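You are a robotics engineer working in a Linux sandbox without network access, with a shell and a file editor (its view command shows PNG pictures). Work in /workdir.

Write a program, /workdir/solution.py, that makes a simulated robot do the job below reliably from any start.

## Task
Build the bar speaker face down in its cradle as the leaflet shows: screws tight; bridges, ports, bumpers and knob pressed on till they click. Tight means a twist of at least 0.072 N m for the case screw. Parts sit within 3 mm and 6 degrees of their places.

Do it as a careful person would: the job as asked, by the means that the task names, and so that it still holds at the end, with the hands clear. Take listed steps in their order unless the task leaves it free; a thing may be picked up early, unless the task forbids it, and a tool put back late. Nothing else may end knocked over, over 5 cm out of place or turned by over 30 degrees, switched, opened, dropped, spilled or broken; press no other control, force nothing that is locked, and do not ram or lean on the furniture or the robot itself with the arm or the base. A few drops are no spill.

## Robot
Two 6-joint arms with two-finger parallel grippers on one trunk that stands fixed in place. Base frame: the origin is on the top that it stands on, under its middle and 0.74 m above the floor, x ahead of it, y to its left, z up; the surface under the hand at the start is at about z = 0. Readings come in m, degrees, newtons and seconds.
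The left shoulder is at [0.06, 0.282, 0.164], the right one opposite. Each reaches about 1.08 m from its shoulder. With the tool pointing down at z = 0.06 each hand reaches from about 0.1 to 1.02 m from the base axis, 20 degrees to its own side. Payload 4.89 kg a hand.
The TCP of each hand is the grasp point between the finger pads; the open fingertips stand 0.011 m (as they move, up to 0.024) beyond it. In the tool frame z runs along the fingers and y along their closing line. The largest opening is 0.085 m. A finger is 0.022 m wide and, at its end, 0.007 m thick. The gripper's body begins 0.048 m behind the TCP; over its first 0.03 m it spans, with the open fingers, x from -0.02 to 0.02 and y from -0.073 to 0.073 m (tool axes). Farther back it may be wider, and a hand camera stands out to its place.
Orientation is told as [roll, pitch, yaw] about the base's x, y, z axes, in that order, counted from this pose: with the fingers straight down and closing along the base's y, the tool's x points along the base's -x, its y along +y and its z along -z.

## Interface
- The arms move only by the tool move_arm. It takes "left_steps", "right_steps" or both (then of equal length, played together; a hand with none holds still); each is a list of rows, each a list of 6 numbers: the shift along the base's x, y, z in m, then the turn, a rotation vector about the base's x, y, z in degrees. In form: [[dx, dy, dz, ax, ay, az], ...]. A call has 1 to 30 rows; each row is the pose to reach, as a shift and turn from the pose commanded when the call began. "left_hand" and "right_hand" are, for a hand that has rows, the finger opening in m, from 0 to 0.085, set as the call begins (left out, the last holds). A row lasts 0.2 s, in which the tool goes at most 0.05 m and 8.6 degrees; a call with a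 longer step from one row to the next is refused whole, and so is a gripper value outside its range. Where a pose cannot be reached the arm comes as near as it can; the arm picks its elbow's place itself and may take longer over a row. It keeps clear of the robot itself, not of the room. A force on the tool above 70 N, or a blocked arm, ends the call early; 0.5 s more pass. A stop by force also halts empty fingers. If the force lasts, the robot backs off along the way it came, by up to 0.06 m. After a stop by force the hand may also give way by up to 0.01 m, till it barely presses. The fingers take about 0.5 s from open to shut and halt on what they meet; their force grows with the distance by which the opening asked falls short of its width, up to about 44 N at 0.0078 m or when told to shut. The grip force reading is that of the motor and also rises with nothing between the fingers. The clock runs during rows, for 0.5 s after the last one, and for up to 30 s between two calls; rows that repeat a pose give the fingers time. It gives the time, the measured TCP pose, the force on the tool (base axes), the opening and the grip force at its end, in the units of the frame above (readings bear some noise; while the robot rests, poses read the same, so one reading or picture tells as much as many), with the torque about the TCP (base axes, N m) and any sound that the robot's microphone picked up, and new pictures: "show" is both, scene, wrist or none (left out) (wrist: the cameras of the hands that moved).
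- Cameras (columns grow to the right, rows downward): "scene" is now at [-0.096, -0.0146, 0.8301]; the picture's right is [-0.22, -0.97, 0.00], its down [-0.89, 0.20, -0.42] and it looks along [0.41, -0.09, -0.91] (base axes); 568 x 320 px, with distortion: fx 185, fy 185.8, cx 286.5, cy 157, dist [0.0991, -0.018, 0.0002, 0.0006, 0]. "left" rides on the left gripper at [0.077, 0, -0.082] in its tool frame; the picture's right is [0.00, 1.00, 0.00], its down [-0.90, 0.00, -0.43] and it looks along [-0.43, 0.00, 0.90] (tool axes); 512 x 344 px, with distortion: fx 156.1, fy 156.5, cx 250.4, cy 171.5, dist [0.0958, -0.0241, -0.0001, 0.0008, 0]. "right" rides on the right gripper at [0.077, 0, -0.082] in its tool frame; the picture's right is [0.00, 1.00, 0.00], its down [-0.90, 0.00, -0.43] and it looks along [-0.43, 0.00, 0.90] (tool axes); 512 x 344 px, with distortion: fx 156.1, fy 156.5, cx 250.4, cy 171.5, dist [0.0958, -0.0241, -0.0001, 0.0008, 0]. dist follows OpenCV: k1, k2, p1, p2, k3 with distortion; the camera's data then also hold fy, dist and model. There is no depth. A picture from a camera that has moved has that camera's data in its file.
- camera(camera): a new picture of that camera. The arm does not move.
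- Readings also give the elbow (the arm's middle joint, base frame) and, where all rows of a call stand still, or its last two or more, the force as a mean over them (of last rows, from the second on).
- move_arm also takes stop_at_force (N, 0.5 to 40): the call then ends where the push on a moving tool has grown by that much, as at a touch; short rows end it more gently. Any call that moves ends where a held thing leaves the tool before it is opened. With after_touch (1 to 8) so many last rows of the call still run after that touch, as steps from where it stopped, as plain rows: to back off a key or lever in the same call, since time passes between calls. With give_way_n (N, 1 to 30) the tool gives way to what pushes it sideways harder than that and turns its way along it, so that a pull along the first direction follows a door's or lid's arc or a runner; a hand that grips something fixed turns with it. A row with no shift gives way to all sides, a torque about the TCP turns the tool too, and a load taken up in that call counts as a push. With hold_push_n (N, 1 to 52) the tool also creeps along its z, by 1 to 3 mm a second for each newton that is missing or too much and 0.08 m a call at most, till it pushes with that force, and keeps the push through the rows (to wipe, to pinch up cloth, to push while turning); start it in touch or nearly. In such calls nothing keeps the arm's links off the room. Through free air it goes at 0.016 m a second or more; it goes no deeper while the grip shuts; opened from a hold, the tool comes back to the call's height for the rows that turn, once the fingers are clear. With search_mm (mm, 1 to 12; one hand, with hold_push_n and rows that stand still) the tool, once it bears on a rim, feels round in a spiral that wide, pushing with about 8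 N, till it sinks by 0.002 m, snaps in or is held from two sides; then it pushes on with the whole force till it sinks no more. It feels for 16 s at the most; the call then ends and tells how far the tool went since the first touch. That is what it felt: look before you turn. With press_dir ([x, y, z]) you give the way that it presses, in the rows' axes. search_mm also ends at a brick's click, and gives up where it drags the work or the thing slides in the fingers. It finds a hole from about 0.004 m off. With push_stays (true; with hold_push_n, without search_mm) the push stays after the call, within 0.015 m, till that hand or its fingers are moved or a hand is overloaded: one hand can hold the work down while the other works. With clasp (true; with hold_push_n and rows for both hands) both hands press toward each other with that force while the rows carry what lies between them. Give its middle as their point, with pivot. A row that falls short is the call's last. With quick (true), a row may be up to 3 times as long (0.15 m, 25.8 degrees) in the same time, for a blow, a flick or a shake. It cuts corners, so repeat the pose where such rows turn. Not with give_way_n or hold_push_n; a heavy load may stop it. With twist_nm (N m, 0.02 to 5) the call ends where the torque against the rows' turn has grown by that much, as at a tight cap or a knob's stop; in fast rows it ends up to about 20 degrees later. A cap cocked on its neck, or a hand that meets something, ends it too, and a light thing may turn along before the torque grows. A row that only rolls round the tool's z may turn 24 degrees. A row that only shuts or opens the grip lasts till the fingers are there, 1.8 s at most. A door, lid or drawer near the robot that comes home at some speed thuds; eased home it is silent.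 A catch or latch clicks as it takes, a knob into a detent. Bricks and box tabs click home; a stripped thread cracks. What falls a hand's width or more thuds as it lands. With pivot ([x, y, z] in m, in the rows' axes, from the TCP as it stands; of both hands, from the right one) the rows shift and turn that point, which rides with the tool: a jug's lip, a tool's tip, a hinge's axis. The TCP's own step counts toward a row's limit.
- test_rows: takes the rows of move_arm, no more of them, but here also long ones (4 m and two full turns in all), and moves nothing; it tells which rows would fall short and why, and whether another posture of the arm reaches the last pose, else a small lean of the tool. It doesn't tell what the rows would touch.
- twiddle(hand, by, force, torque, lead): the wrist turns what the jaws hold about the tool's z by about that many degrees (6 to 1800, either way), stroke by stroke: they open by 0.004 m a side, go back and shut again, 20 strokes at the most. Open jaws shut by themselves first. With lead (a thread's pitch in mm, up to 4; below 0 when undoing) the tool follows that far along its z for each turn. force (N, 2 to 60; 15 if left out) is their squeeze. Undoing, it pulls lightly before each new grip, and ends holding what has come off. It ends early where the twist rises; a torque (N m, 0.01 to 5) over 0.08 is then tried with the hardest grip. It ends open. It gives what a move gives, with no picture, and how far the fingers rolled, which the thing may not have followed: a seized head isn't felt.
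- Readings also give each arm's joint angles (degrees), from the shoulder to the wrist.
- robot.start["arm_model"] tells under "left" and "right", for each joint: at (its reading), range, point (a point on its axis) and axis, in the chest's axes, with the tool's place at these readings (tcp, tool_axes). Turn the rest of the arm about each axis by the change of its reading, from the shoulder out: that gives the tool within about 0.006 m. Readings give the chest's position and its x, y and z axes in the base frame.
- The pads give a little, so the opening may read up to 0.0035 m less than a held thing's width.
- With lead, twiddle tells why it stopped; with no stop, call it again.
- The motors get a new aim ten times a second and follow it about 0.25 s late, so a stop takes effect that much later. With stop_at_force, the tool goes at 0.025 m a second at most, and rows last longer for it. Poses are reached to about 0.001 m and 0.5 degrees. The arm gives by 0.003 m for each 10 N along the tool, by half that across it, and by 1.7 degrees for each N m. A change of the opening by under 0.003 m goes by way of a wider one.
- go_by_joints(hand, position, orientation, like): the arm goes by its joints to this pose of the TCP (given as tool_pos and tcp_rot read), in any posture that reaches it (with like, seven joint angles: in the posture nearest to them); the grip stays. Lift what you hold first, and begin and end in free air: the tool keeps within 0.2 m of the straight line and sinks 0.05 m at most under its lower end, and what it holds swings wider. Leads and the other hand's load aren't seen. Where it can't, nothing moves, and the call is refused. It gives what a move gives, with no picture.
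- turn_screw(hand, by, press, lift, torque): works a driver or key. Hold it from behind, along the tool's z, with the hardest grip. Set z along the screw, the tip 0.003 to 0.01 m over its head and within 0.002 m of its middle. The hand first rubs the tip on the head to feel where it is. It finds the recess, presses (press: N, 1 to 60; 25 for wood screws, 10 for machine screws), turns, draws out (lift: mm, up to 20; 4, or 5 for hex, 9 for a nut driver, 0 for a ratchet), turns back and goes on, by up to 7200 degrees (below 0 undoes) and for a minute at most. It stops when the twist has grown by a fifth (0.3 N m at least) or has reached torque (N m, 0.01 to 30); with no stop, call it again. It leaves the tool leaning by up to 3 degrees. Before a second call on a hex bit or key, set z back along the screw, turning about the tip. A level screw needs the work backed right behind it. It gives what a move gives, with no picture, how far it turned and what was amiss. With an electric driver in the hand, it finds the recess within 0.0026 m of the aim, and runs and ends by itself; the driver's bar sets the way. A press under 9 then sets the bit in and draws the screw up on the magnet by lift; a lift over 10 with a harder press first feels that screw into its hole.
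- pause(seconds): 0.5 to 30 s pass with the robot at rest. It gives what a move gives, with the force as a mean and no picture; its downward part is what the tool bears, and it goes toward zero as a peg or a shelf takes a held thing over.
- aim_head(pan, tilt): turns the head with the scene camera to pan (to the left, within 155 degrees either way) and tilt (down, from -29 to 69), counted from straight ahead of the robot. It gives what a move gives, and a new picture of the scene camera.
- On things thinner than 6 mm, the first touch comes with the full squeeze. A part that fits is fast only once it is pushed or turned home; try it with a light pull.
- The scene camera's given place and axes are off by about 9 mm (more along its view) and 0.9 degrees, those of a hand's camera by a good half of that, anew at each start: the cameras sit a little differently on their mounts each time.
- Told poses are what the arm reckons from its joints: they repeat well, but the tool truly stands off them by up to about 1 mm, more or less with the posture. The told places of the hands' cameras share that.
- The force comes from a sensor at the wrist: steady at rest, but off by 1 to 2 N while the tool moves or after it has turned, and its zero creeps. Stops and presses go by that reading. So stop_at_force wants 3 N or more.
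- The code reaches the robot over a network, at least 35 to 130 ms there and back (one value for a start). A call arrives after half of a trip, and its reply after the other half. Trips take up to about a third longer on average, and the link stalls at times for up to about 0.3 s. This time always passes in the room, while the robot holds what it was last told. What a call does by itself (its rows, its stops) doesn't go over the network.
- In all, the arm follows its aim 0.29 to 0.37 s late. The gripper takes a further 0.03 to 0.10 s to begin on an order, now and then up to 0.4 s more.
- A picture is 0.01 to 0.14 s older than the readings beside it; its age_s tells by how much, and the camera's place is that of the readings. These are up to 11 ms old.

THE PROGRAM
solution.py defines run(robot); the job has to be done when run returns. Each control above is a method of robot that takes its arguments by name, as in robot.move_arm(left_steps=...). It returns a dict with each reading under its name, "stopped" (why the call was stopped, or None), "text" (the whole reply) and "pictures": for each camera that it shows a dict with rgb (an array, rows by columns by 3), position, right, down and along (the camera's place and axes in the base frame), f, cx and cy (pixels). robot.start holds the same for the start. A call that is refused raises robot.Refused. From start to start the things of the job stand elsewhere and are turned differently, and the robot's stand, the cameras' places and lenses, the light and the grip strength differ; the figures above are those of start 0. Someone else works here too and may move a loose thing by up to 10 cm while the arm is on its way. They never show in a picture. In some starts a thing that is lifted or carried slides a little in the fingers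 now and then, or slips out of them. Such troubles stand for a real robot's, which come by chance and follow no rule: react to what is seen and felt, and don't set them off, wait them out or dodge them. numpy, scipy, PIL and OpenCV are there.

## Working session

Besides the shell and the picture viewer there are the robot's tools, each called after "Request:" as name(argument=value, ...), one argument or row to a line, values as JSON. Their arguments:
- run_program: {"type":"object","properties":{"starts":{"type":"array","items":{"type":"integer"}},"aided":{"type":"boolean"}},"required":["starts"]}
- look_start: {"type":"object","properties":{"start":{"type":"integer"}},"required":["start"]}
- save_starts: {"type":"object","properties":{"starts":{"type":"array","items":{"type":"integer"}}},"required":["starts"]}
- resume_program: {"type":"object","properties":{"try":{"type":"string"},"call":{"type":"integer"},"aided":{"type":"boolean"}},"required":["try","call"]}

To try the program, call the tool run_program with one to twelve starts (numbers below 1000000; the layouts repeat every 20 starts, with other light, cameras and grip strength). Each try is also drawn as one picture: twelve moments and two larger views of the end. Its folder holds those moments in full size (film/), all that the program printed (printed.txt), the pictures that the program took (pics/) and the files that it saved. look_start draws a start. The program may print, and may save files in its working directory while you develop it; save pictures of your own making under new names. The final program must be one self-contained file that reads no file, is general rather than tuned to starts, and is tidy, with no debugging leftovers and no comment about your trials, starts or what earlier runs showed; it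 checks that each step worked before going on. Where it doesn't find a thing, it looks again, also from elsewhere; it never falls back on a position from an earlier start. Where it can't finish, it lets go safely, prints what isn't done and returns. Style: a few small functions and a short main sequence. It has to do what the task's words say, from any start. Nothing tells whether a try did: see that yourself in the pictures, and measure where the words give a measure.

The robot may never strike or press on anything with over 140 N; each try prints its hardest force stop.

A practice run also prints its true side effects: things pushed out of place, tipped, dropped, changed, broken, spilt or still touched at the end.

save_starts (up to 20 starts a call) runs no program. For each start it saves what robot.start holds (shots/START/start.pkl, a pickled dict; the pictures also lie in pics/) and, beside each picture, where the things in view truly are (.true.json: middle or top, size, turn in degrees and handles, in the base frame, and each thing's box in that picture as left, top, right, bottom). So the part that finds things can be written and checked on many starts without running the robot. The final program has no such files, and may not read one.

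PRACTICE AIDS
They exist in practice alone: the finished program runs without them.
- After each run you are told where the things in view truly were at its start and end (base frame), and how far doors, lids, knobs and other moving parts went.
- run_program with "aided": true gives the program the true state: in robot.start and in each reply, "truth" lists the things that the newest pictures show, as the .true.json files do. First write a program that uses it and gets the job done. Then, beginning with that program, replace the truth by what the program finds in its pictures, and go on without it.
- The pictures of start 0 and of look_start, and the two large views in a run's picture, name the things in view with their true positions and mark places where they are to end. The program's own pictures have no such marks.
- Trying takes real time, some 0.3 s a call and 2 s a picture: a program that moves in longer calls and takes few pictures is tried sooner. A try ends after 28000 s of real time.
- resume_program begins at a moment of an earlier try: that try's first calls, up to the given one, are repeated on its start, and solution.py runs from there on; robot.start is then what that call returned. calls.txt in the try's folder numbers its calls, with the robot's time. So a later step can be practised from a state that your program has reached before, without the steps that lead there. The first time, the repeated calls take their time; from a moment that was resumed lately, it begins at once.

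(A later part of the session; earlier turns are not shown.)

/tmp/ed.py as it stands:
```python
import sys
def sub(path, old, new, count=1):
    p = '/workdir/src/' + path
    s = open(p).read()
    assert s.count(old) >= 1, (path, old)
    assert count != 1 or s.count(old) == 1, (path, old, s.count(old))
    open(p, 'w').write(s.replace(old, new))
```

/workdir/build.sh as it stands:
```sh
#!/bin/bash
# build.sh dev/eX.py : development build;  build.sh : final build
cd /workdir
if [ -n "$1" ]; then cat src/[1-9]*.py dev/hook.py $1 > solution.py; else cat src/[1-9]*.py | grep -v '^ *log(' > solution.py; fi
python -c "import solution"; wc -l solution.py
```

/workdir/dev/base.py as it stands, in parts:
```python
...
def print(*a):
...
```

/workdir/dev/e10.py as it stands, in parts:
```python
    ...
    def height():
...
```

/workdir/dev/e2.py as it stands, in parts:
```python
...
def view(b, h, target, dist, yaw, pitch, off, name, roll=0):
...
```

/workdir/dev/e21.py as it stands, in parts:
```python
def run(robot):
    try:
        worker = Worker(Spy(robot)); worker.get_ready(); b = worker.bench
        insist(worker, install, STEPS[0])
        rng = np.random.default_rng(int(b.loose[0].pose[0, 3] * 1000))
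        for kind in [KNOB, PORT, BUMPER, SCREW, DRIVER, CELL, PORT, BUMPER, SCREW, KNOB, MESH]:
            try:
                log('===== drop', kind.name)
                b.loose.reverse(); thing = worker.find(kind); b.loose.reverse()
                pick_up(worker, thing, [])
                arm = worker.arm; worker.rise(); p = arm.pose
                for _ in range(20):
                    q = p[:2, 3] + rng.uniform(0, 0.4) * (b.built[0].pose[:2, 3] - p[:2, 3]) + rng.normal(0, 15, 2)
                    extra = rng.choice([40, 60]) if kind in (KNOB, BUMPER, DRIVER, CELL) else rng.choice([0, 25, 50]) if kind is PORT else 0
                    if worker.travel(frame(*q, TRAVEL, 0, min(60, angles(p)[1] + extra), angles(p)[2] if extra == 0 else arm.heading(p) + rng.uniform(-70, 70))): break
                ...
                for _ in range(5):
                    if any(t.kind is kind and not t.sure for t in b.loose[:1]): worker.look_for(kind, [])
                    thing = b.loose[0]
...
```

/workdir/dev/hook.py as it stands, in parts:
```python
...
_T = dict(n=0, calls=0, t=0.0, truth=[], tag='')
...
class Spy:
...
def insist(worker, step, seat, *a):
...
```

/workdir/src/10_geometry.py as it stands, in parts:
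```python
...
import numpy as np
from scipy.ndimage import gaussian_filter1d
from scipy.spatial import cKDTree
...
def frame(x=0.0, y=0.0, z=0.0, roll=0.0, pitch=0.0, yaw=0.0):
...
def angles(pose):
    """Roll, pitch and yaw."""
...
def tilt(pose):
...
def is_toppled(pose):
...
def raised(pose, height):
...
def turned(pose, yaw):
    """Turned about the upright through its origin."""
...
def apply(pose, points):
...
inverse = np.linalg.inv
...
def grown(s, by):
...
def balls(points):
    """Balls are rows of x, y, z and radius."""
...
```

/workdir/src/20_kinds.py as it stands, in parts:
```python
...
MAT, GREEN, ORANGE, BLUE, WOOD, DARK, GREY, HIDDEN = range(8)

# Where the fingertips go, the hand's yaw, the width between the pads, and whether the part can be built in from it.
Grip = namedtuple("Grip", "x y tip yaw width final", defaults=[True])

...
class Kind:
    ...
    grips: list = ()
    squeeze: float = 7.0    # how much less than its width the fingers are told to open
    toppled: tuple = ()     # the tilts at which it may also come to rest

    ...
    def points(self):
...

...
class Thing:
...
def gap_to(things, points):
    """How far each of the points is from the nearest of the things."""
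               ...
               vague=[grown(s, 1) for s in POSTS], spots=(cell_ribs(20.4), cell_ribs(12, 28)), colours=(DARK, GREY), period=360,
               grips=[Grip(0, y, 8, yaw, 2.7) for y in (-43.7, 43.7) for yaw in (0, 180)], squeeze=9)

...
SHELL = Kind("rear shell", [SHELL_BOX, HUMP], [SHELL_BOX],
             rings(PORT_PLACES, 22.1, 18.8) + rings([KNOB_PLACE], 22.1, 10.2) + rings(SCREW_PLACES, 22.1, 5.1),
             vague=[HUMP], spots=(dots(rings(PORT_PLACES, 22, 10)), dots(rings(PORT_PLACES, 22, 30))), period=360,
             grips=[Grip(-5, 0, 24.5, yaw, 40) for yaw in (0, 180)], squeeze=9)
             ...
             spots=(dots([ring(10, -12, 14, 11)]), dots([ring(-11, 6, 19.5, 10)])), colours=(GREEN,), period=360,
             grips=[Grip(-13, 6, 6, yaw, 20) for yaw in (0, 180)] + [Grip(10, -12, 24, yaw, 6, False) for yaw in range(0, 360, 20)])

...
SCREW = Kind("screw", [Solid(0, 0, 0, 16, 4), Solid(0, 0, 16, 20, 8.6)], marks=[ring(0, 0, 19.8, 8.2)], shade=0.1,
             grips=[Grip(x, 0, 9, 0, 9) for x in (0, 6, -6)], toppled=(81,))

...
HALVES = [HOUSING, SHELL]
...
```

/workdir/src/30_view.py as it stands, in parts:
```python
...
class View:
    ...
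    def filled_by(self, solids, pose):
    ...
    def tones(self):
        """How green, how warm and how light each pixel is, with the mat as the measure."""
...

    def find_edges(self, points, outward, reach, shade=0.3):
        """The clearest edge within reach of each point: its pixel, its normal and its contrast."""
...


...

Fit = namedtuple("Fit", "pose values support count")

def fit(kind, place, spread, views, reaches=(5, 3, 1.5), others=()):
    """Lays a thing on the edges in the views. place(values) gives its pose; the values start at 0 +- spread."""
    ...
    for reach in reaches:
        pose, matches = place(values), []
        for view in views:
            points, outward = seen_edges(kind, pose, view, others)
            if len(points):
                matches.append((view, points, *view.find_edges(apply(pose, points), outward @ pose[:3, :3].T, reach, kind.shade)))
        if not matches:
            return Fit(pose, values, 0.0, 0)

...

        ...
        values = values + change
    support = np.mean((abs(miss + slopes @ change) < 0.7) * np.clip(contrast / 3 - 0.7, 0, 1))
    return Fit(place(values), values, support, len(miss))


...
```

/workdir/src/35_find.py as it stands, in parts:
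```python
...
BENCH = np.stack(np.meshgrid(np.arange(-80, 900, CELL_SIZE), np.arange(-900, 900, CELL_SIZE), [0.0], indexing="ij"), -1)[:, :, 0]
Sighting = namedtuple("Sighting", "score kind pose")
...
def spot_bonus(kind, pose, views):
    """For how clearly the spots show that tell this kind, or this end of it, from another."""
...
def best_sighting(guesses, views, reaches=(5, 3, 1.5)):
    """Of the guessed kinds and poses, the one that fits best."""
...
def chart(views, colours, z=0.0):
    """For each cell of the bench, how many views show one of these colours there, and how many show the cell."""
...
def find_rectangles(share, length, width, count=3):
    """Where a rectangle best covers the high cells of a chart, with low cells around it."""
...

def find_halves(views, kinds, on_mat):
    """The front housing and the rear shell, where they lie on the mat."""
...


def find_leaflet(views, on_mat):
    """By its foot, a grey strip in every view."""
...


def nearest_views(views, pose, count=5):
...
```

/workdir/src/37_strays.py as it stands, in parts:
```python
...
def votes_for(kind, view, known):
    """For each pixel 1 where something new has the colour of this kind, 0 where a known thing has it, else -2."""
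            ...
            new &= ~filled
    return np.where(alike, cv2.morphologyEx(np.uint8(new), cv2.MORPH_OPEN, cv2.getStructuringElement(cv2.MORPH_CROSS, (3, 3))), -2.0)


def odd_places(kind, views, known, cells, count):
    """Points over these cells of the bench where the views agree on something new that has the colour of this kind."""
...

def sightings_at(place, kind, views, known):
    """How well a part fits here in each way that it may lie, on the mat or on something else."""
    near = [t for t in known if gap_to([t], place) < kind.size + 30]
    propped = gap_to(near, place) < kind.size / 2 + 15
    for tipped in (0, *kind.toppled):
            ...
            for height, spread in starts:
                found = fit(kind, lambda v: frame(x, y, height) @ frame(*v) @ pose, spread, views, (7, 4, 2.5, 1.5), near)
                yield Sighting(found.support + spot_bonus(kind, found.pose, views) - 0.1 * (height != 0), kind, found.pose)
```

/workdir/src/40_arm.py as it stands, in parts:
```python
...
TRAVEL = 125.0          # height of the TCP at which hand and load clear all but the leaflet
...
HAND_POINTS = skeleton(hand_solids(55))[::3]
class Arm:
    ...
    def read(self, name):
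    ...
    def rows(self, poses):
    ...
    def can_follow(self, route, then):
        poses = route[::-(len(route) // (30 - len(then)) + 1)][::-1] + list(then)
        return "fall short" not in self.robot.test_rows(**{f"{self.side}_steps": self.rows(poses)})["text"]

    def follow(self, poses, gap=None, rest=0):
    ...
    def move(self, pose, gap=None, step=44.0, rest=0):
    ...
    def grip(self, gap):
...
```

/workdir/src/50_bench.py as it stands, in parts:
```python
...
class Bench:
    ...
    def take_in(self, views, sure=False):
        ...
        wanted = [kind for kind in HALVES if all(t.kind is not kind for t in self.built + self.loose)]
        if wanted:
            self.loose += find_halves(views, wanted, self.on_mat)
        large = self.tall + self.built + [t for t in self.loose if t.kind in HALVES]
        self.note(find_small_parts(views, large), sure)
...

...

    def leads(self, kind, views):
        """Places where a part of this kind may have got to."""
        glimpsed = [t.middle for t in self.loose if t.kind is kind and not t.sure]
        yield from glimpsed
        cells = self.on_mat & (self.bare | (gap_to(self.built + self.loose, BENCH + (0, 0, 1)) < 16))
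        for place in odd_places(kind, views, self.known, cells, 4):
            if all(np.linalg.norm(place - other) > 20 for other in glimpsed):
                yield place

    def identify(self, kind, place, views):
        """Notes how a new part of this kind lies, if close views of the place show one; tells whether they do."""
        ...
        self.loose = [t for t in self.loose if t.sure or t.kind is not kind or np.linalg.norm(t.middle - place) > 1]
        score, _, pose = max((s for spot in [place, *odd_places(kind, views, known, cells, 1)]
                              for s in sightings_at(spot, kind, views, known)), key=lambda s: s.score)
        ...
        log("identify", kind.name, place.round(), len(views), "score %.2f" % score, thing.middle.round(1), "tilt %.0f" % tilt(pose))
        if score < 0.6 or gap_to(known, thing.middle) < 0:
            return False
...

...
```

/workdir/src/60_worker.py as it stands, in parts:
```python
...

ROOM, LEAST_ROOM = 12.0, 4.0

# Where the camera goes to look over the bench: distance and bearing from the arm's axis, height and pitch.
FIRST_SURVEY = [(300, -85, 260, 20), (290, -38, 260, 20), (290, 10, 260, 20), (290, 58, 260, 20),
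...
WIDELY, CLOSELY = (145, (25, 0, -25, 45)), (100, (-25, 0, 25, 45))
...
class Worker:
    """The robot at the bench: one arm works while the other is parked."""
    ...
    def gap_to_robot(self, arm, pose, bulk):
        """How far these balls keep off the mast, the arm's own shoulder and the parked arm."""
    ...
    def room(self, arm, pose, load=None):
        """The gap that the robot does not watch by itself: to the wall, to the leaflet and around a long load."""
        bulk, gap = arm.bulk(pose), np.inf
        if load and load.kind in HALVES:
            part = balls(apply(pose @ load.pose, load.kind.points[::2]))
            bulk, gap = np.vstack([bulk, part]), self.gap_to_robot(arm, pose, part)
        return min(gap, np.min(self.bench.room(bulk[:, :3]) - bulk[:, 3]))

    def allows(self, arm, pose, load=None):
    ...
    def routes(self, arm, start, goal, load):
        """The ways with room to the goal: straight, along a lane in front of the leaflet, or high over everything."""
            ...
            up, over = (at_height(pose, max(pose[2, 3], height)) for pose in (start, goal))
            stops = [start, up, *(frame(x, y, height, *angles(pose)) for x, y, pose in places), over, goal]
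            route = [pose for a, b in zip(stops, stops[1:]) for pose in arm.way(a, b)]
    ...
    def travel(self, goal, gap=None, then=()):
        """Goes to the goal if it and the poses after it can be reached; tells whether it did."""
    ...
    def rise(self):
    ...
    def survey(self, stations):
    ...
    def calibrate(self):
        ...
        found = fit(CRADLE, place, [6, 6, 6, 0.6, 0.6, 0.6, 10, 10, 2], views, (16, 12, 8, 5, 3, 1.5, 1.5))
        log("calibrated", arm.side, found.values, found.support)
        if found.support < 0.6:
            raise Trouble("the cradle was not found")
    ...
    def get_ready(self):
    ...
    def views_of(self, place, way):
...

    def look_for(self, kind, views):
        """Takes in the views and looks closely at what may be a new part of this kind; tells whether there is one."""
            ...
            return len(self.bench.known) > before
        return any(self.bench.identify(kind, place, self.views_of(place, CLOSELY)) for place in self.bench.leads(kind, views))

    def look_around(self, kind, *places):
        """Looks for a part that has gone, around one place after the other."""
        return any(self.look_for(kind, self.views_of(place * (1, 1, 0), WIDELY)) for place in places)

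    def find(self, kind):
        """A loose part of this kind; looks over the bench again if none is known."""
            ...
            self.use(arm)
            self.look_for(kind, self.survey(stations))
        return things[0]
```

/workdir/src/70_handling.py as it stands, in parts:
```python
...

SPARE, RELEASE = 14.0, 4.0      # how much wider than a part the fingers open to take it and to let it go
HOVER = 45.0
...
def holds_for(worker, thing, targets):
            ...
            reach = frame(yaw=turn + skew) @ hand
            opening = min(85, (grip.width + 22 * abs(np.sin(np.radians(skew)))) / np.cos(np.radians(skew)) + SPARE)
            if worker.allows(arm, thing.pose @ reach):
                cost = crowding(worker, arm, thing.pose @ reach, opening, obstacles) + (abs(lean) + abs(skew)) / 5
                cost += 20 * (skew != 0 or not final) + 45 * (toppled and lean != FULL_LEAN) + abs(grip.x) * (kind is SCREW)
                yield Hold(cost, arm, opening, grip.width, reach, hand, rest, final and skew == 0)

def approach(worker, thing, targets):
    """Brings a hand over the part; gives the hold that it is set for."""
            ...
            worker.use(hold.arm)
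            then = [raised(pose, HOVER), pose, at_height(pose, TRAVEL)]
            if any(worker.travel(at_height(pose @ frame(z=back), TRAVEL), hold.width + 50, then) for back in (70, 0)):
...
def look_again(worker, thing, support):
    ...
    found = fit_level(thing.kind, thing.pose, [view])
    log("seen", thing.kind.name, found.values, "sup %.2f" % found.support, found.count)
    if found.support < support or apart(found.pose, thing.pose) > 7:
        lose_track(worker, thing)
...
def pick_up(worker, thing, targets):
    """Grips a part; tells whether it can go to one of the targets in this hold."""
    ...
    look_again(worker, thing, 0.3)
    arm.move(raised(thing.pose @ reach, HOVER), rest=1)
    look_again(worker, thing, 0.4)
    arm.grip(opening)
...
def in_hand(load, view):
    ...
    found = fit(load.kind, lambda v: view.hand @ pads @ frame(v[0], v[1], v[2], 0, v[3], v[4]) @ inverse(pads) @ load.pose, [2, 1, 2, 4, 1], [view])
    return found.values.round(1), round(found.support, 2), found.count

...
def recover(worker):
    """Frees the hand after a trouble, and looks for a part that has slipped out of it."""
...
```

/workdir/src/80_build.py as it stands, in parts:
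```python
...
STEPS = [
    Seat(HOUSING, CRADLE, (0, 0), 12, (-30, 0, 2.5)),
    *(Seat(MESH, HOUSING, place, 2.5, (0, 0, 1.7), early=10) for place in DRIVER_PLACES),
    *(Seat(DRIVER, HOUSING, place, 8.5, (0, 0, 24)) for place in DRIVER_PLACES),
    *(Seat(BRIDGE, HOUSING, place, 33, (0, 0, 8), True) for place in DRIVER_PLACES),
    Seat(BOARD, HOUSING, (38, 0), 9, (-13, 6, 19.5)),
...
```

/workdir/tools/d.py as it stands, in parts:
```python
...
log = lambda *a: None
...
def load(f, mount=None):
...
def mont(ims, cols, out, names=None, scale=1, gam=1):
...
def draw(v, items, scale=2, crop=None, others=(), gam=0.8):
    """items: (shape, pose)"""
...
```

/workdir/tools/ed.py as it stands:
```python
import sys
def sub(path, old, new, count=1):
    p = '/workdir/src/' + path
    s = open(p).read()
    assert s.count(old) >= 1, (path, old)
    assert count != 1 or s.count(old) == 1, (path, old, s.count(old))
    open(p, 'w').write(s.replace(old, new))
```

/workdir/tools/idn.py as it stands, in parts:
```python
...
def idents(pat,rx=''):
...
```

View /workdir/v/a.png

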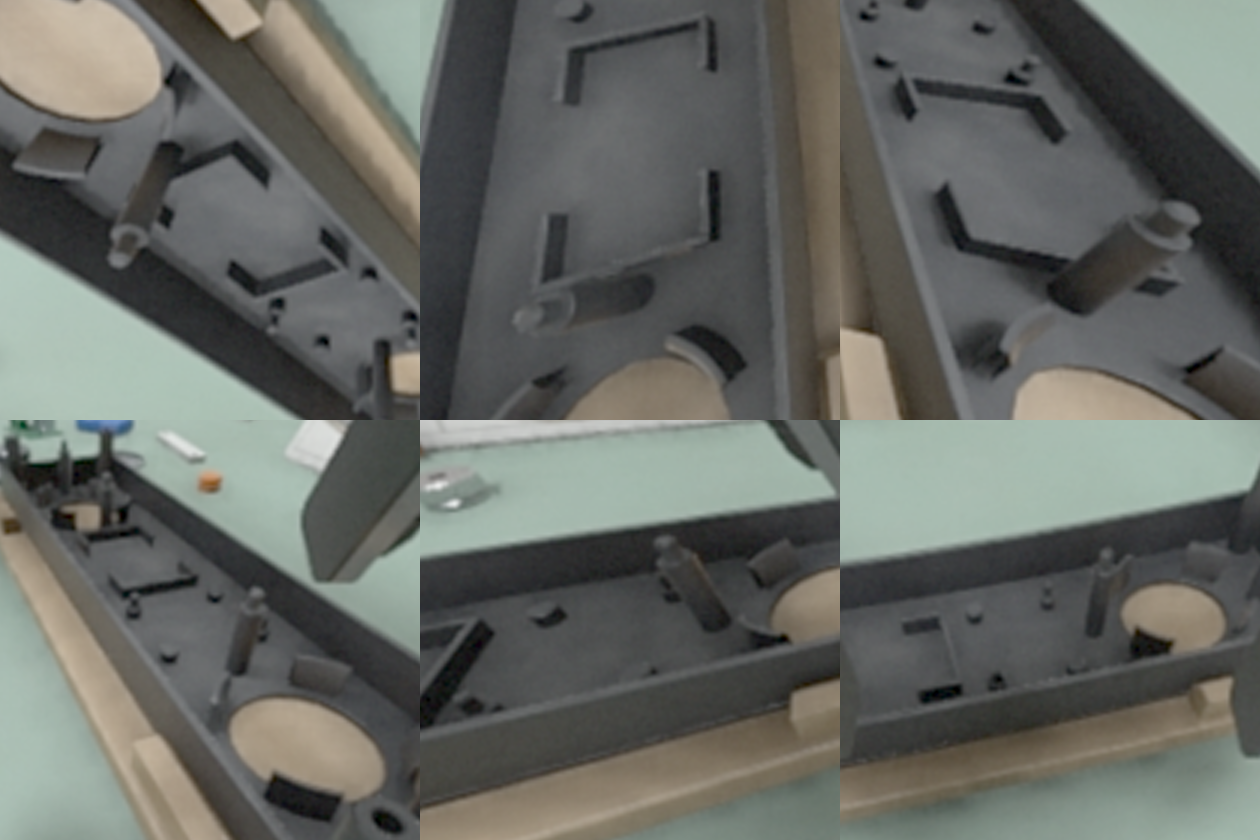

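```bash
cd /workdir && cat > tools/p.py <<'E'
from ed import sub
sub('20_kinds.py','''# Where the fingertips go, the hand's yaw, the width between the pads, and whether the part can be built in from it.
Grip = namedtuple("Grip", "x y tip yaw width final", defaults=[True])''','''# Where the fingertips go, the hand's yaw, the width between the pads, how poor a grip it is,
# and whether the part can be built in from it.
Grip = namedtuple("Grip", "x y tip yaw width cost final", defaults=[0, True])''')
sub('20_kinds.py','''    squeeze: float = 7.0    # how much less than its width the fingers are told to open
''','''    spare: float = 14.0     # how much wider than it the fingers come
    squeeze: float = 7.0    # and how much narrower they are told to shut
''')
sub('20_kinds.py','''               grips=[Grip(0, y, 8, yaw, 2.7) for y in (-43.7, 43.7) for yaw in (0, 180)], squeeze=9)''','''               grips=[grip for yaw in (0, 180) for grip in (Grip(-5, 0, 3.3, yaw, 43), Grip(0, -43.7, 8, yaw, 2.7, 25),
                                                           Grip(0, 43.7, 8, yaw, 2.7, 25))], spare=7, squeeze=9)''')
sub('20_kinds.py','Grip(10, -12, 24, yaw, 6, False)','Grip(10, -12, 24, yaw, 6, 0, False)')
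sub('20_kinds.py','Grip(x, 0, 9, 0, 9) for','Grip(x, 0, 9, 0, 9, abs(x)) for')
sub('70_handling.py',' + abs(grip.x) * (kind is SCREW)',' + grip.cost')
sub('70_handling.py','np.radians(skew)) + SPARE)','np.radians(skew)) + kind.spare)')
sub('70_handling.py','''SPARE, RELEASE = 14.0, 4.0      # how much wider than a part the fingers open to take it and to let it go''','''RELEASE = 4.0                   # how much wider than a part the fingers open to let it go''')
sub('70_handling.py','''    arm.move(raised(thing.pose @ reach, HOVER), rest=1)
''','''    arm.move(over(thing, reach), rest=1)
''')
sub('70_handling.py','''            then = [raised(pose, HOVER), pose,''','''            then = [over(thing, hold.reach), pose,''')
sub('70_handling.py','''def approach(''','''def over(thing, hand):
    """Where the hand starts to go down on a part."""
    return raised(thing.pose @ hand, HOVER) if is_toppled(thing.pose) else thing.pose @ raised(hand, HOVER)


def approach(''')
sub('40_arm.py','''        poses = route[::-(len(route) // (30 - len(then)) + 1)][::-1] + list(then)
        return "fall short" not in self.robot.test_rows(**{f"{self.side}_steps": self.rows(poses)})["text"]
''','''        stride = len(route) // (30 - len(then)) + 1
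        tests = (self.rows(route[-1 - first::-stride][::-1] + list(then)) for first in range(stride))
        return all("fall short" not in self.robot.test_rows(**{f"{self.side}_steps": rows})["text"] for rows in tests)
''')
sub('60_worker.py','''frame(x, y, height, *angles(pose)) for''','''frame(x, y, height, yaw=angles(pose)[2]) for''')
sub('60_worker.py','''        """The gap that the robot does not watch by itself: to the wall, to the leaflet and around a long load."""
        bulk, gap = arm.bulk(pose), np.inf
        if load and load.kind in HALVES:
            part = balls(apply(pose @ load.pose, load.kind.points[::2]))
            bulk, gap = np.vstack([bulk, part]), self.gap_to_robot(arm, pose, part)
''','''        """The gap that the robot does not watch by itself: to wall and leaflet, under the wrist, around a long load."""
        bulk = arm.bulk(pose)
        gap = min(z - radius for *_, z, radius in bulk[len(HAND_POINTS):]) - CLUTTER
        if load and load.kind in HALVES:
            part = balls(apply(pose @ load.pose, load.kind.points[::2]))
            bulk, gap = np.vstack([bulk, part]), min(gap, self.gap_to_robot(arm, pose, part))
''')
sub('60_worker.py','''ROOM, LEAST_ROOM = 12.0, 4.0
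''','''ROOM, LEAST_ROOM = 12.0, 4.0
CLUTTER = 65.0          # about how high the things on the mat get
''')
sub('30_view.py','''Fit = namedtuple("Fit", "pose values support count")''','''# The support is the share of the thing's edges that were found: in all views, and in the poorest one.
Fit = namedtuple("Fit", "pose values support poorest")''')
sub('30_view.py','''            return Fit(pose, values, 0.0, 0)''','''            return Fit(pose, values, 0.0, 0.0)''')
sub('30_view.py','''    support = np.mean((abs(miss + slopes @ change) < 0.7) * np.clip(contrast / 3 - 0.7, 0, 1))
    return Fit(place(values), values, support, len(miss))''','''    found = (abs(miss + slopes @ change) < 0.47 * reach) * np.clip(contrast / 3 - 0.7, 0, 1)
    by_view = np.split(found, np.cumsum([len(match[1]) for match in matches]))
    return Fit(place(values), values, found.mean(), min((part.mean() for part in by_view if len(part) > 12), default=0.0))''')
sub('70_handling.py','''found.support, found.count)
    if found.support < support''','''found.support)
    if found.support < support''')
sub('70_handling.py',''', round(found.support, 2), found.count''',''', round(found.support, 2)''')
sub('80_build.py',''', found.count)''',''')''')
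sub('50_bench.py','''        if wanted:
            self.loose += find_halves(views, wanted, self.on_mat)
''','''        if wanted:
            self.loose += find_halves(views, wanted, self.on_mat, self.known)
''')
sub('50_bench.py','''        glimpsed = [t.middle for t in self.loose if t.kind is kind and not t.sure]
        yield from glimpsed
        cells = self.on_mat & (self.bare | (gap_to(self.built + self.loose, BENCH + (0, 0, 1)) < 16))
        for place in odd_places(kind, views, self.known, cells, 4):
            if all(np.linalg.norm(place - other) > 20 for other in glimpsed):
                yield place
''','''        glimpsed = [t.middle for t in self.loose if t.kind is kind and not t.sure and np.linalg.norm(t.middle - centre) < radius]
        cells = self.on_mat & (self.bare | (gap_to(self.built + self.loose, BENCH + (0, 0, 1)) < 16))
        odd = odd_places(kind, views, self.known, cells & (np.linalg.norm(BENCH - centre, axis=-1) < radius), 5)
        places = glimpsed + [place for place in odd if all(np.linalg.norm(place - other) > 20 for other in glimpsed)]
        return sorted(places, key=lambda place: np.linalg.norm(place - centre))
''')
sub('50_bench.py','''    def leads(self, kind, views):
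        """Places where a part of this kind may have got to."""''','''    def leads(self, kind, views, centre, radius):
        """Places in this circle where a part of this kind may have got to."""''')
sub('60_worker.py','''    def look_for(self, kind, views):''','''    def look_for(self, kind, views, centre, radius):''')
sub('60_worker.py','''        return any(self.bench.identify(kind, place, self.views_of(place, CLOSELY)) for place in self.bench.leads(kind, views))''','''        leads = self.bench.leads(kind, views, centre, radius)
        return any(self.bench.identify(kind, place, self.views_of(place, CLOSELY)) for place in leads)''')
sub('60_worker.py','''        return any(self.look_for(kind, self.views_of(place * (1, 1, 0), WIDELY)) for place in places)''','''        return any(self.look_for(kind, self.views_of(place, WIDELY), place, 220) for place in np.multiply(places, (1, 1, 0)))''')
sub('60_worker.py','''self.look_for(kind, self.survey(stations))''','''self.look_for(kind, self.survey(stations), self.arm.pose[:3, 3], np.inf)''')
s=open('/workdir/src/35_find.py').read()
s=s[:s.index('def find_halves')]+'''def half_sightings(kind, views, on_mat, known, z):
    """How well the front housing or the rear shell fits the grey patches: flat on the mat, or propped at this height."""
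    grey, seen = chart(views, [DARK, GREY], z + 14)
    free = on_mat & (gap_to([t for t in known if t.kind is SHELL], BENCH + (0, 0, 1)) > 10)
    for place in find_rectangles(np.where(free, (2 * grey - seen) / np.maximum(seen, 1), -1), 340, 90):
        near, ends = nearest_views(views, place), [place, turned(place, 180)]
        if z == 0:
            yield best_sighting([(kind, pose) for pose in ends], near, (9, 6, 3, 1.5))
        for pose, roll in itertools.product(ends, (0, -25, 25) if z else ()):
            found = fit(kind, lambda v: pose @ frame(z=z, roll=roll) @ frame(*v), [12, 12, 12, 12, 6, 6], near, (16, 12, 9, 6, 3, 1.5))
            yield Sighting(found.support + spot_bonus(kind, found.pose, near) - 0.1, kind, found.pose)


def find_halves(views, kinds, on_mat, known):
    for kind in kinds:
        best = Sighting(0.0, None, None)
        for z in (0, 15, 35, 55):
            if best.score < 0.95:
                best = max(best, *half_sightings(kind, views, on_mat, known, z), key=lambda s: s.score)
        log("half", kind.name, best.score, *([] if best.kind is None else [best.pose[:3, 3], angles(best.pose)]))
        if best.score > 0.6:
            yield Thing(kind, best.pose)


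'''+s[s.index('def find_leaflet'):]
open('/workdir/src/35_find.py','w').write(s)
E
cd tools && python p.py && cd .. && cat > dev/e22.py <<'E'

def drop(worker, kind, rng, targets):
    log('===== drop', kind.name); b = worker.bench
    pick_up(worker, worker.find(kind), targets)
    arm = worker.arm
    if kind in HALVES:
        route = min((r for t in targets if worker.allows(arm, t @ inverse(worker.load.pose)) for r in itertools.islice(worker.routes(arm, arm.pose, raised(t @ inverse(worker.load.pose), HOVER), worker.load), 1)), key=len)
        arm.follow(route[:int(rng.integers(3, len(route) - 1))]); arm.move(turned(frame(*rng.normal(0, 8, 2)) @ arm.pose, rng.normal(0, 4)))
    else:
        worker.rise(); p = arm.pose
        for _ in range(20):
            q = p[:2, 3] + rng.uniform(0, 0.7) * (b.built[0].pose[:2, 3] - p[:2, 3]) + rng.normal(0, 15, 2)
            if worker.travel(frame(*q, TRAVEL, *angles(p))): break
    arm.grip(worker.load.width + 6)
    recover(worker)
    log('TRUTH', [(t['name'], t['centre'], t['tilt'], t.get('turn')) for t in _T['truth'] if kind.name in t['name'] and 'centre' in t])

def run(robot):
    try:
        worker = Worker(Spy(robot)); worker.get_ready(); b = worker.bench
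        rng = np.random.default_rng(int(b.loose[0].pose[0, 3] * 1000))
        for i in [0, 9, 10, 11, 12, 13]:
            seat = STEPS[i]; host = next(t for t in b.built if t.kind is seat.host)
            for _ in range(1 + (seat.kind in HALVES)):
                try: drop(worker, seat.kind, rng, [host.pose @ frame(*seat.place, seat.z)])
                except Trouble as t: log('TROUBLE', t); recover(worker)
            try: insist(worker, install, seat, 3)
            except Trouble as t:
                log('GAVE UP', t)
                if seat.kind in HALVES: return
                recover(worker)
    except Exception: log('CRASH', traceback.format_exc())
E
sed -i 's/worker.look_for(kind, \[\])/worker.look_for(kind, [], b.loose[0].middle, 50)/' dev/e21.py
cd tools; cat > t3.py <<'E'
from idn import *
import d
for name,kind,place,vs,known,t in idents(*sys.argv[1:3]):
    o=''
    for shade in ((0.1,0.3,0.5) if kind is SCREW else (0.3,)):
        kind.shade=shade
        ss,spots=best(kind,place,vs,known); s=ss[0]
        f=fit(kind,lambda v:s.pose@frame(v[0]),[0.01],vs,(2,),known)
        r=[x for x in ss if x.pose[:3,2]@s.pose[:3,2]<0.7][:1]
        o+=' | %.2f (%.2f %.2f) t%.0f'%(s.score,f.support,f.poorest,tilt(s.pose))+(' %s %s'%((apply(s.pose,(0,0,kind.points[:,2].max()/2))-np.array(t['centre'])*1000).round(),['%.2f'%x.score for x in r]) if t else '')
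    print(name,kind.name,t and t['tilt'],len(spots),o)
E
python t3.py '027*'
```

```text
113:172 knob 180 2  | 0.72 (0.50 0.47) t180 [ 1.  0. -1.] ['0.59']
113:206 knob 180 2  | 0.75 (0.51 0.46) t180 [ 1.  1. -1.] ['0.56']
113:239 port 0 2  | 1.01 (0.77 0.61) t0 [1. 2. 0.] ['0.55']
113:281 bumper 180 2  | 0.68 (0.49 0.34) t180 [0. 0. 0.] ['0.66']
113:311 bumper 90 2  | 0.80 (0.65 0.43) t90 [ 0.  0. -0.] ['0.67']
113:339 bumper 0 2  | 0.75 (0.92 0.82) t0 [0. 1. 0.] ['0.68']
113:398 screw None 1  | 0.21 (0.24 0.19) t81 | 0.29 (0.33 0.28) t81 | 0.41 (0.50 0.40) t81
113:411 screw None 2  | 0.30 (0.37 0.17) t0 | 0.46 (0.51 0.32) t0 | 0.54 (0.54 0.30) t0
113:424 screw 0 1  | 0.08 (0.09 0.07) t81 [-2. 14. -6.] ['0.07'] | 0.14 (0.17 0.15) t81 [-2. 16. -6.] ['0.13'] | 0.30 (0.36 0.28) t81 [-2. 17. -6.] ['0.28']
113:437 screw 81 2  | 0.51 (0.58 0.45) t81 [0. 0. 1.] ['0.39'] | 0.62 (0.65 0.51) t81 [-0.  0.  1.] ['0.45'] | 0.63 (0.67 0.51) t81 [-0.  0.  1.] ['0.51']
113:449 screw None 2  | 0.37 (0.46 0.30) t81 | 0.46 (0.58 0.45) t81 | 0.49 (0.57 0.44) t81
113:478 screw None 1  | 0.06 (0.07 0.03) t81 | 0.12 (0.14 0.11) t81 | 0.29 (0.34 0.23) t81
113:511 screw None 2  | 0.24 (0.30 0.12) t81 | 0.34 (0.43 0.29) t81 | 0.45 (0.56 0.48) t81
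113:523 screw None 2  | 0.19 (0.23 0.05) t81 | 0.25 (0.30 0.15) t81 | 0.38 (0.45 0.35) t81
113:538 screw None 2  | 0.11 (0.12 0.11) t81 | 0.21 (0.25 0.14) t81 | 0.38 (0.41 0.34) t0
113:600 driver 0 2  | 1.20 (0.96 0.93) t0 [0. 0. 0.] ['0.38']
113:645 cell pack 0 2  | 0.82 (0.89 0.63) t1 [ 1.  2. -1.] ['0.21']
113:680 port 0 2  | 1.13 (0.88 0.86) t0 [ 1. -1. -0.] ['0.55']
113:724 bumper 65 2  | 0.96 (0.93 0.84) t67 [-1.  0.  1.] ['0.75']
113:777 screw None 1  | 0.00 (0.00 0.00) t0 | 0.00 (0.00 0.00) t81 | 0.02 (0.02 0.00) t81
113:789 screw None 1  | 0.00 (0.00 0.00) t0 | 0.01 (0.01 0.00) t81 | 0.08 (0.10 0.00) t81
113:801 screw None 2  | 0.26 (0.30 0.25) t81 | 0.38 (0.48 0.23) t0 | 0.40 (0.41 0.27) t81
113:815 screw None 2  | 0.25 (0.28 0.12) t81 | 0.32 (0.36 0.19) t81 | 0.37 (0.47 0.24) t81
113:831 screw None 2  | 0.39 (0.46 0.29) t81 | 0.47 (0.52 0.29) t81 | 0.52 (0.59 0.51) t81
113:844 screw None 2  | 0.46 (0.55 0.43) t81 | 0.45 (0.50 0.40) t81 | 0.49 (0.54 0.37) t81
113:853 screw 81 2  | 0.35 (0.40 0.34) t81 [-6. -7.  1.] ['0.35'] | 0.59 (0.65 0.49) t81 [0. 0. 1.] ['0.42'] | 0.62 (0.64 0.54) t81 [1. 0. 1.] ['0.51']
113:866 screw 81 2  | 0.48 (0.57 0.43) t81 [-0.  0.  1.] ['0.37'] | 0.60 (0.65 0.44) t81 [-0.  0.  1.] ['0.51'] | 0.63 (0.67 0.50) t81 [-0.  0.  1.] ['0.54']
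113:875 screw None 1  | 0.09 (0.10 0.04) t81 | 0.25 (0.32 0.30) t81 | 0.44 (0.57 0.51) t81
113:927 mesh disc 0 2  | 0.71 (0.82 0.57) t0 [ 0.  2. -0.] []
```

```bash
cd /workdir/tools && cat > t4.py <<'E'
from idn import *
PAL=np.array([(90,160,90),(0,255,0),(255,128,0),(0,0,255),(200,170,100),(0,0,0),(200,200,200),(255,0,255)],np.float32)
ims=[]
for name,kind,place,vs,known,t in idents('027*',':(437|844|853|172|411|875)'):
    for k in range(3):
      for v in (vs*4)[:4]:
        keep=v.rgb; v.colours
        v.rgb=[keep,PAL[v.colours],np.dstack([np.clip((0.115-v.tones[0])/0.08,0,1)*255]*3)][k]
        ims.append(draw(v,[],2.5,(place*(1,1,0.4),24),gam=1)); v.rgb=keep
mont(ims,12,'a')
E
python t4.py; cd ..; ./build.sh dev/e22.py
```

```text
1700 solution.py
```

View /workdir/v/a.png

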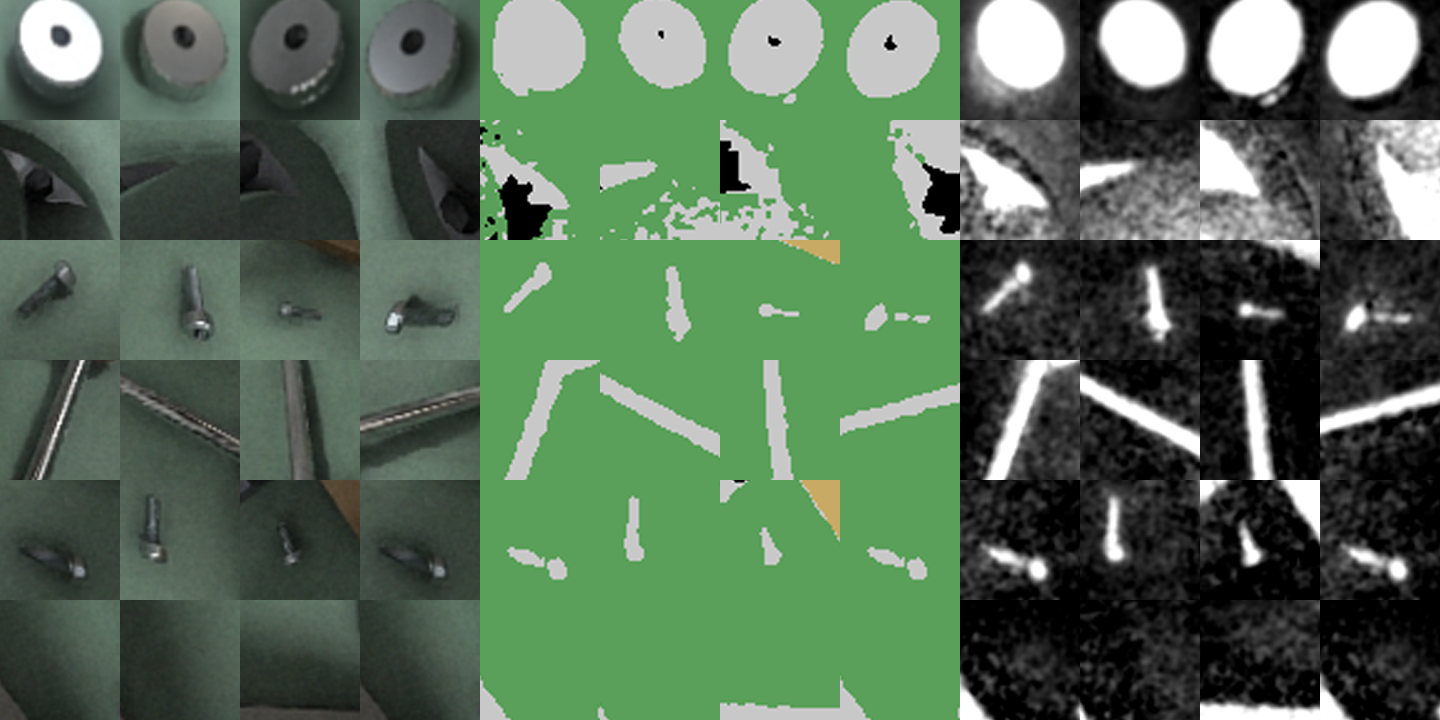

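```bash
cd /workdir && cat > tools/p.py <<'E'
from ed import sub
sub('30_view.py','''# The support is the share of the thing's edges that were found: in all views, and in the poorest one.
Fit = namedtuple("Fit", "pose values support poorest")''','''Fit = namedtuple("Fit", "pose values support")      # the support is the share of the thing's edges that were found''')
sub('30_view.py','''Fit(pose, values, 0.0, 0.0)''','''Fit(pose, values, 0.0)''')
sub('30_view.py','''    found = (abs(miss + slopes @ change) < 0.47 * reach) * np.clip(contrast / 3 - 0.7, 0, 1)
    by_view = np.split(found, np.cumsum([len(match[1]) for match in matches]))
    return Fit(place(values), values, found.mean(), min((part.mean() for part in by_view if len(part) > 12), default=0.0))''','''    support = np.mean((abs(miss + slopes @ change) < 0.47 * reach) * np.clip(contrast / 3 - 0.7, 0, 1))
    return Fit(place(values), values, support)''')
sub('30_view.py','''        pose, matches = place(values), []
''','''        pose, matches = place(values), []
        shade = Kind.shade if is_toppled(pose) else kind.shade
''')
sub('30_view.py','reach, kind.shade)))','reach, shade)))')
sub('30_view.py','reach, shade=0.3)','reach, shade)')
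sub('10_geometry.py','import gaussian_filter1d','import binary_opening, gaussian_filter1d')
sub('37_strays.py','''cv2.morphologyEx(np.uint8(new), cv2.MORPH_OPEN, cv2.getStructuringElement(cv2.MORPH_CROSS, (3, 3))), -2.0)''','''binary_opening(new, np.ones((2, 2))), -2)''')
sub('37_strays.py','''def sightings_at(''','''def overlap(kind, pose, view, votes):
    """How well a part at this pose matches the new patch of its colour, from 0 to 1."""
    inside, around = (view.filled_by([grown(s, by) for s in kind.body], pose) & view.clear for by in (0, 9))
    return 2 * np.sum(votes[inside] > 0) / (inside.sum() - 0.7 * np.sum(votes[inside] == 0) + np.sum(votes[around] > 0) + 1)


def sightings_at(''')
sub('37_strays.py','''    propped = gap_to''','''    votes = [votes_for(kind, view, known) for view in views]
    propped = gap_to''')
sub('37_strays.py','''(7, 4, 2.5, 1.5), near)
                yield Sighting(found.support + spot_bonus(kind, found.pose, views) - 0.1 * (height != 0), kind, found.pose)''','''(8, 5, 3, 2), near)
                match = np.mean([overlap(kind, found.pose, *pair) for pair in zip(views, votes)])
                yield Sighting(match + found.support / 2 + spot_bonus(kind, found.pose, views) - 0.1 * (height != 0), kind, found.pose)''')
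sub('50_bench.py','score < 0.6 or','score < 0.75 or')
sub('50_bench.py','''        score, _, pose = max(''','''        if not views:
            return False
        score, _, pose = max(''')
E
cd tools; python p.py; cat > t3.py <<'E'
from idn import *
for name,kind,place,vs,known,t in idents(*sys.argv[1:3]):
    if not vs: print(name,'no views'); continue
    t0=time.time(); ss,spots=best(kind,place,vs,known); s=ss[0]
    r=[x for x in ss if x.pose[:3,2]@s.pose[:3,2]<0.7][:1]
    if t: print('\n',name,kind.name,t['tilt'],'%.2f t%.0f'%(s.score,tilt(s.pose)),(apply(s.pose,(0,0,kind.points[:,2].max()/2))-np.array(t['centre'])*1000).round(1),['%.2f'%x.score for x in r],'%.0fs'%(time.time()-t0),end=' ')
    else: print('| F',name,kind.name[:4],'%.2f'%s.score,end=' ')
E
python t3.py '027*'; cd ..; ./build.sh dev/e22.py
```

```text
 113:172 knob 180 1.17 t180 [ 0.6  0.3 -0.5] ['1.06'] 1s 
 113:206 knob 180 1.18 t180 [ 0.9  0.4 -0.5] ['1.08'] 1s 
 113:239 port 0 1.37 t0 [0.7 1.9 0. ] ['1.10'] 1s 
 113:281 bumper 180 1.47 t180 [0.4 0.2 0. ] ['1.39'] 2s 
 113:311 bumper 90 1.54 t90 [ 0.4  0.1 -0.4] ['1.37'] 1s 
 113:339 bumper 0 1.41 t0 [0.1 1.  0. ] ['1.39'] 1s | F 113:398 scre 0.17 | F 113:411 scre 0.51 
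 113:424 screw 0 0.09 t81 [-0.4 12.9 -6.5] ['0.08'] 1s 
 113:437 screw 81 0.97 t81 [-0.1  0.4  0.5] ['0.64'] 1s | F 113:449 scre 0.51 | F 113:478 scre 0.08 | F 113:511 scre 0.44 | F 113:523 scre 0.41 | F 113:538 scre 0.38 
 113:600 driver 0 1.74 t0 [0.2 0.1 0. ] ['0.97'] 2s 
 113:645 cell pack 0 1.20 t0 [ 0.9  1.5 -0.5] ['0.80'] 3s 
 113:680 port 0 1.33 t0 [ 0.7 -0.8 -0. ] ['1.09'] 1s 
 113:724 bumper 65 1.43 t67 [-0.8  0.   0.7] ['1.34'] 4s | F 113:777 scre 0.00 | F 113:789 scre 0.01 | F 113:801 scre 0.47 | F 113:815 scre 0.66 | F 113:831 scre 0.78 | F 113:844 scre 0.52 
 113:853 screw 81 1.05 t81 [0.7 0.2 0.5] ['0.73'] 1s 
 113:866 screw 81 1.05 t81 [-0.2  0.3  0.5] ['0.84'] 1s | F 113:875 scre 0.16 
 113:927 mesh disc 0 1.39 t0 [ 0.3  2.  -0. ] [] 0s 1709 solution.py
```

```bash
cd /workdir && cat > tools/p.py <<'E'
from ed import sub
sub('37_strays.py','''                yield Sighting(match + found.support / 2 + spot_bonus(kind, found.pose, views) - 0.1 * (height != 0), kind, found.pose)''','''                spots = {0: 0.5, 180: 1.5}.get(tipped, 0) * spot_bonus(kind, found.pose, views)
                yield Sighting(match + found.support / 2 + spots - 0.1 * (height != 0), kind, found.pose)''')
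E
cd tools; python p.py; python t3.py '027*' 'knob|bump|port'; cd ..; ./build.sh dev/e22.py
```

```text
 113:172 knob 180 1.32 t180 [ 0.6  0.3 -0.5] ['0.95'] 1s 
 113:206 knob 180 1.33 t180 [ 0.9  0.4 -0.5] ['0.97'] 1s 
 113:239 port 0 1.22 t0 [0.7 1.9 0. ] ['0.80'] 1s 
 113:281 bumper 180 1.62 t180 [0.4 0.2 0. ] ['1.25'] 2s 
 113:311 bumper 90 1.45 t180 [ 0.7 -0.3 -4. ] ['1.24'] 1s 
 113:339 bumper 0 1.41 t0 [0.1 1.  0. ] ['1.14'] 1s 
 113:680 port 0 1.18 t0 [ 0.7 -0.8 -0. ] ['0.79'] 1s 
 113:724 bumper 65 1.46 t168 [-0.9 -0.5 -0.4] ['1.27'] 3s 1710 solution.py
```

Request:
run_program(
  starts=[111,116],
  aided=true,
)

```text
start 111: the program ran to its end; ended at 1664 s after 1374 calls; force stops 0; side effects: none; picture: runs/028_start111/film.png
truly, at the start (base frame, m): front housing middle [0.448, 0.008, 0.022], turned -91.0 degrees; steel mesh disc middle [0.519, 0.447, 0.003], turned 163.0 degrees; bar driver middle [0.109, 0.189, 0.012], turned 22.0 degrees; steel mesh disc middle [0.46, 0.28, 0.003], turned 101.0 degrees; bar driver middle [0.248, 0.416, 0.012], turned -89.0 degrees; blue cell pack middle [0.34, 0.389, 0.01], turned 73.0 degrees; sound board middle [0.371, 0.294, 0.024], turned 66.0 degrees; rear shell middle [0.318, -0.284, 0.019], turned 1.0 degrees; driver bridge middle [0.109, 0.311, 0.004], turned -151.0 degrees; driver bridge middle [0.552, 0.294, 0.004], turned 116.0 degrees; case screw middle [0.414, -0.192, 0.01], turned -134.0 degrees; case screw middle [0.296, -0.174, 0.014], turned 106.0 degrees; case screw middle [0.253, -0.2, 0.01], turned 12.0 degrees; bass port middle [0.212, 0.263, 0.011], turned -116.0 degrees; rubber bumper middle [0.277, 0.268, 0.006], turned -78.0 degrees; bass port middle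 [0.439, 0.421, 0.011], turned -86.0 degrees
truly, at the end (base frame, m): front housing middle [0.29, 0.02, 0.034], turned -90.0 degrees; steel mesh disc middle [0.519, 0.447, 0.003], turned 163.0 degrees; bar driver middle [0.109, 0.189, 0.012], turned 22.0 degrees; steel mesh disc middle [0.46, 0.28, 0.003], turned 101.0 degrees; bar driver middle [0.248, 0.416, 0.012], turned -89.0 degrees; blue cell pack middle [0.34, 0.389, 0.01], turned 73.0 degrees; sound board middle [0.371, 0.294, 0.024], turned 66.0 degrees; rear shell middle [0.29, 0.021, 0.055], turned -90.0 degrees; driver bridge middle [0.109, 0.311, 0.004], turned -151.0 degrees; driver bridge middle [0.552, 0.294, 0.004], turned 116.0 degrees; bass port middle [0.212, 0.263, 0.011], turned -116.0 degrees; rubber bumper middle [0.277, 0.268, 0.006], turned -78.0 degrees; bass port middle [0.439, 0.421, 0.011], turned -86.0 degrees; rubber bumper middle [0.252, 0.563, 0.006], turned -4.0 degrees; ribbed knob middle [0.164, 0.549, 0.008], turned -58.0 degrees; screw block middle [0.24, -0.385, 0.009], turned -90.0 degrees

start 116: the program ran to its end; ended at 502 s after 412 calls; force stops 0; side effects: none; picture: runs/028_start116/film.png
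truly, at the start (base frame, m): front housing middle [0.444, 0.004, 0.022], turned -88.0 degrees; steel mesh disc middle [0.252, 0.521, 0.003], turned 172.0 degrees; bar driver middle [0.288, 0.44, 0.012], turned -1.0 degrees; steel mesh disc middle [-0.004, 0.164, 0.003], turned 10.0 degrees; bar driver middle [0.232, 0.318, 0.012], turned 3.0 degrees; blue cell pack middle [0.433, 0.431, 0.01], turned -67.0 degrees; sound board middle [0.095, 0.141, 0.024], turned 112.0 degrees; rear shell middle [0.399, -0.275, 0.019], turned -1.0 degrees; driver bridge middle [0.612, 0.322, 0.004], turned -39.0 degrees; driver bridge middle [0.499, 0.338, 0.004], turned 13.0 degrees; bass port middle [0.219, 0.415, 0.011], turned -126.0 degrees; rubber bumper middle [0.155, 0.497, 0.006], turned -17.0 degrees; bass port middle [0.013, 0.296, 0.011], turned -98.0 degrees; rubber bumper middle [0.356, 0.292, 0.006], turned 113.0 degrees; ribbed knob middle [0.43, 0.525, 0.008], turned -101.0 degrees; leaflet middle [0.615, 0.023, 0.133], turned -90.0 degrees
truly, at the end (base frame, m): front housing middle [0.401, 0.016, 0.045], turned -93.0 degrees; steel mesh disc middle [0.252, 0.521, 0.003], turned 172.0 degrees; steel mesh disc middle [-0.004, 0.164, 0.003], turned 10.0 degrees; bar driver middle [0.232, 0.318, 0.012], turned 3.0 degrees; blue cell pack middle [0.433, 0.431, 0.01], turned -67.0 degrees; sound board middle [0.095, 0.141, 0.024], turned 112.0 degrees; rear shell middle [0.399, -0.275, 0.019], turned -1.0 degrees; driver bridge middle [0.612, 0.322, 0.004], turned -39.0 degrees; driver bridge middle [0.499, 0.338, 0.004], turned 13.0 degrees; case screw middle [0.133, -0.114, 0.01], turned 25.0 degrees; case screw middle [0.124, -0.303, 0.01], turned 3.0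 degrees; case screw middle [0.188, -0.462, 0.01], turned -46.0 degrees; rubber bumper middle [0.155, 0.497, 0.006], turned -17.0 degrees; bass port middle [0.013, 0.296, 0.011], turned -98.0 degrees
```

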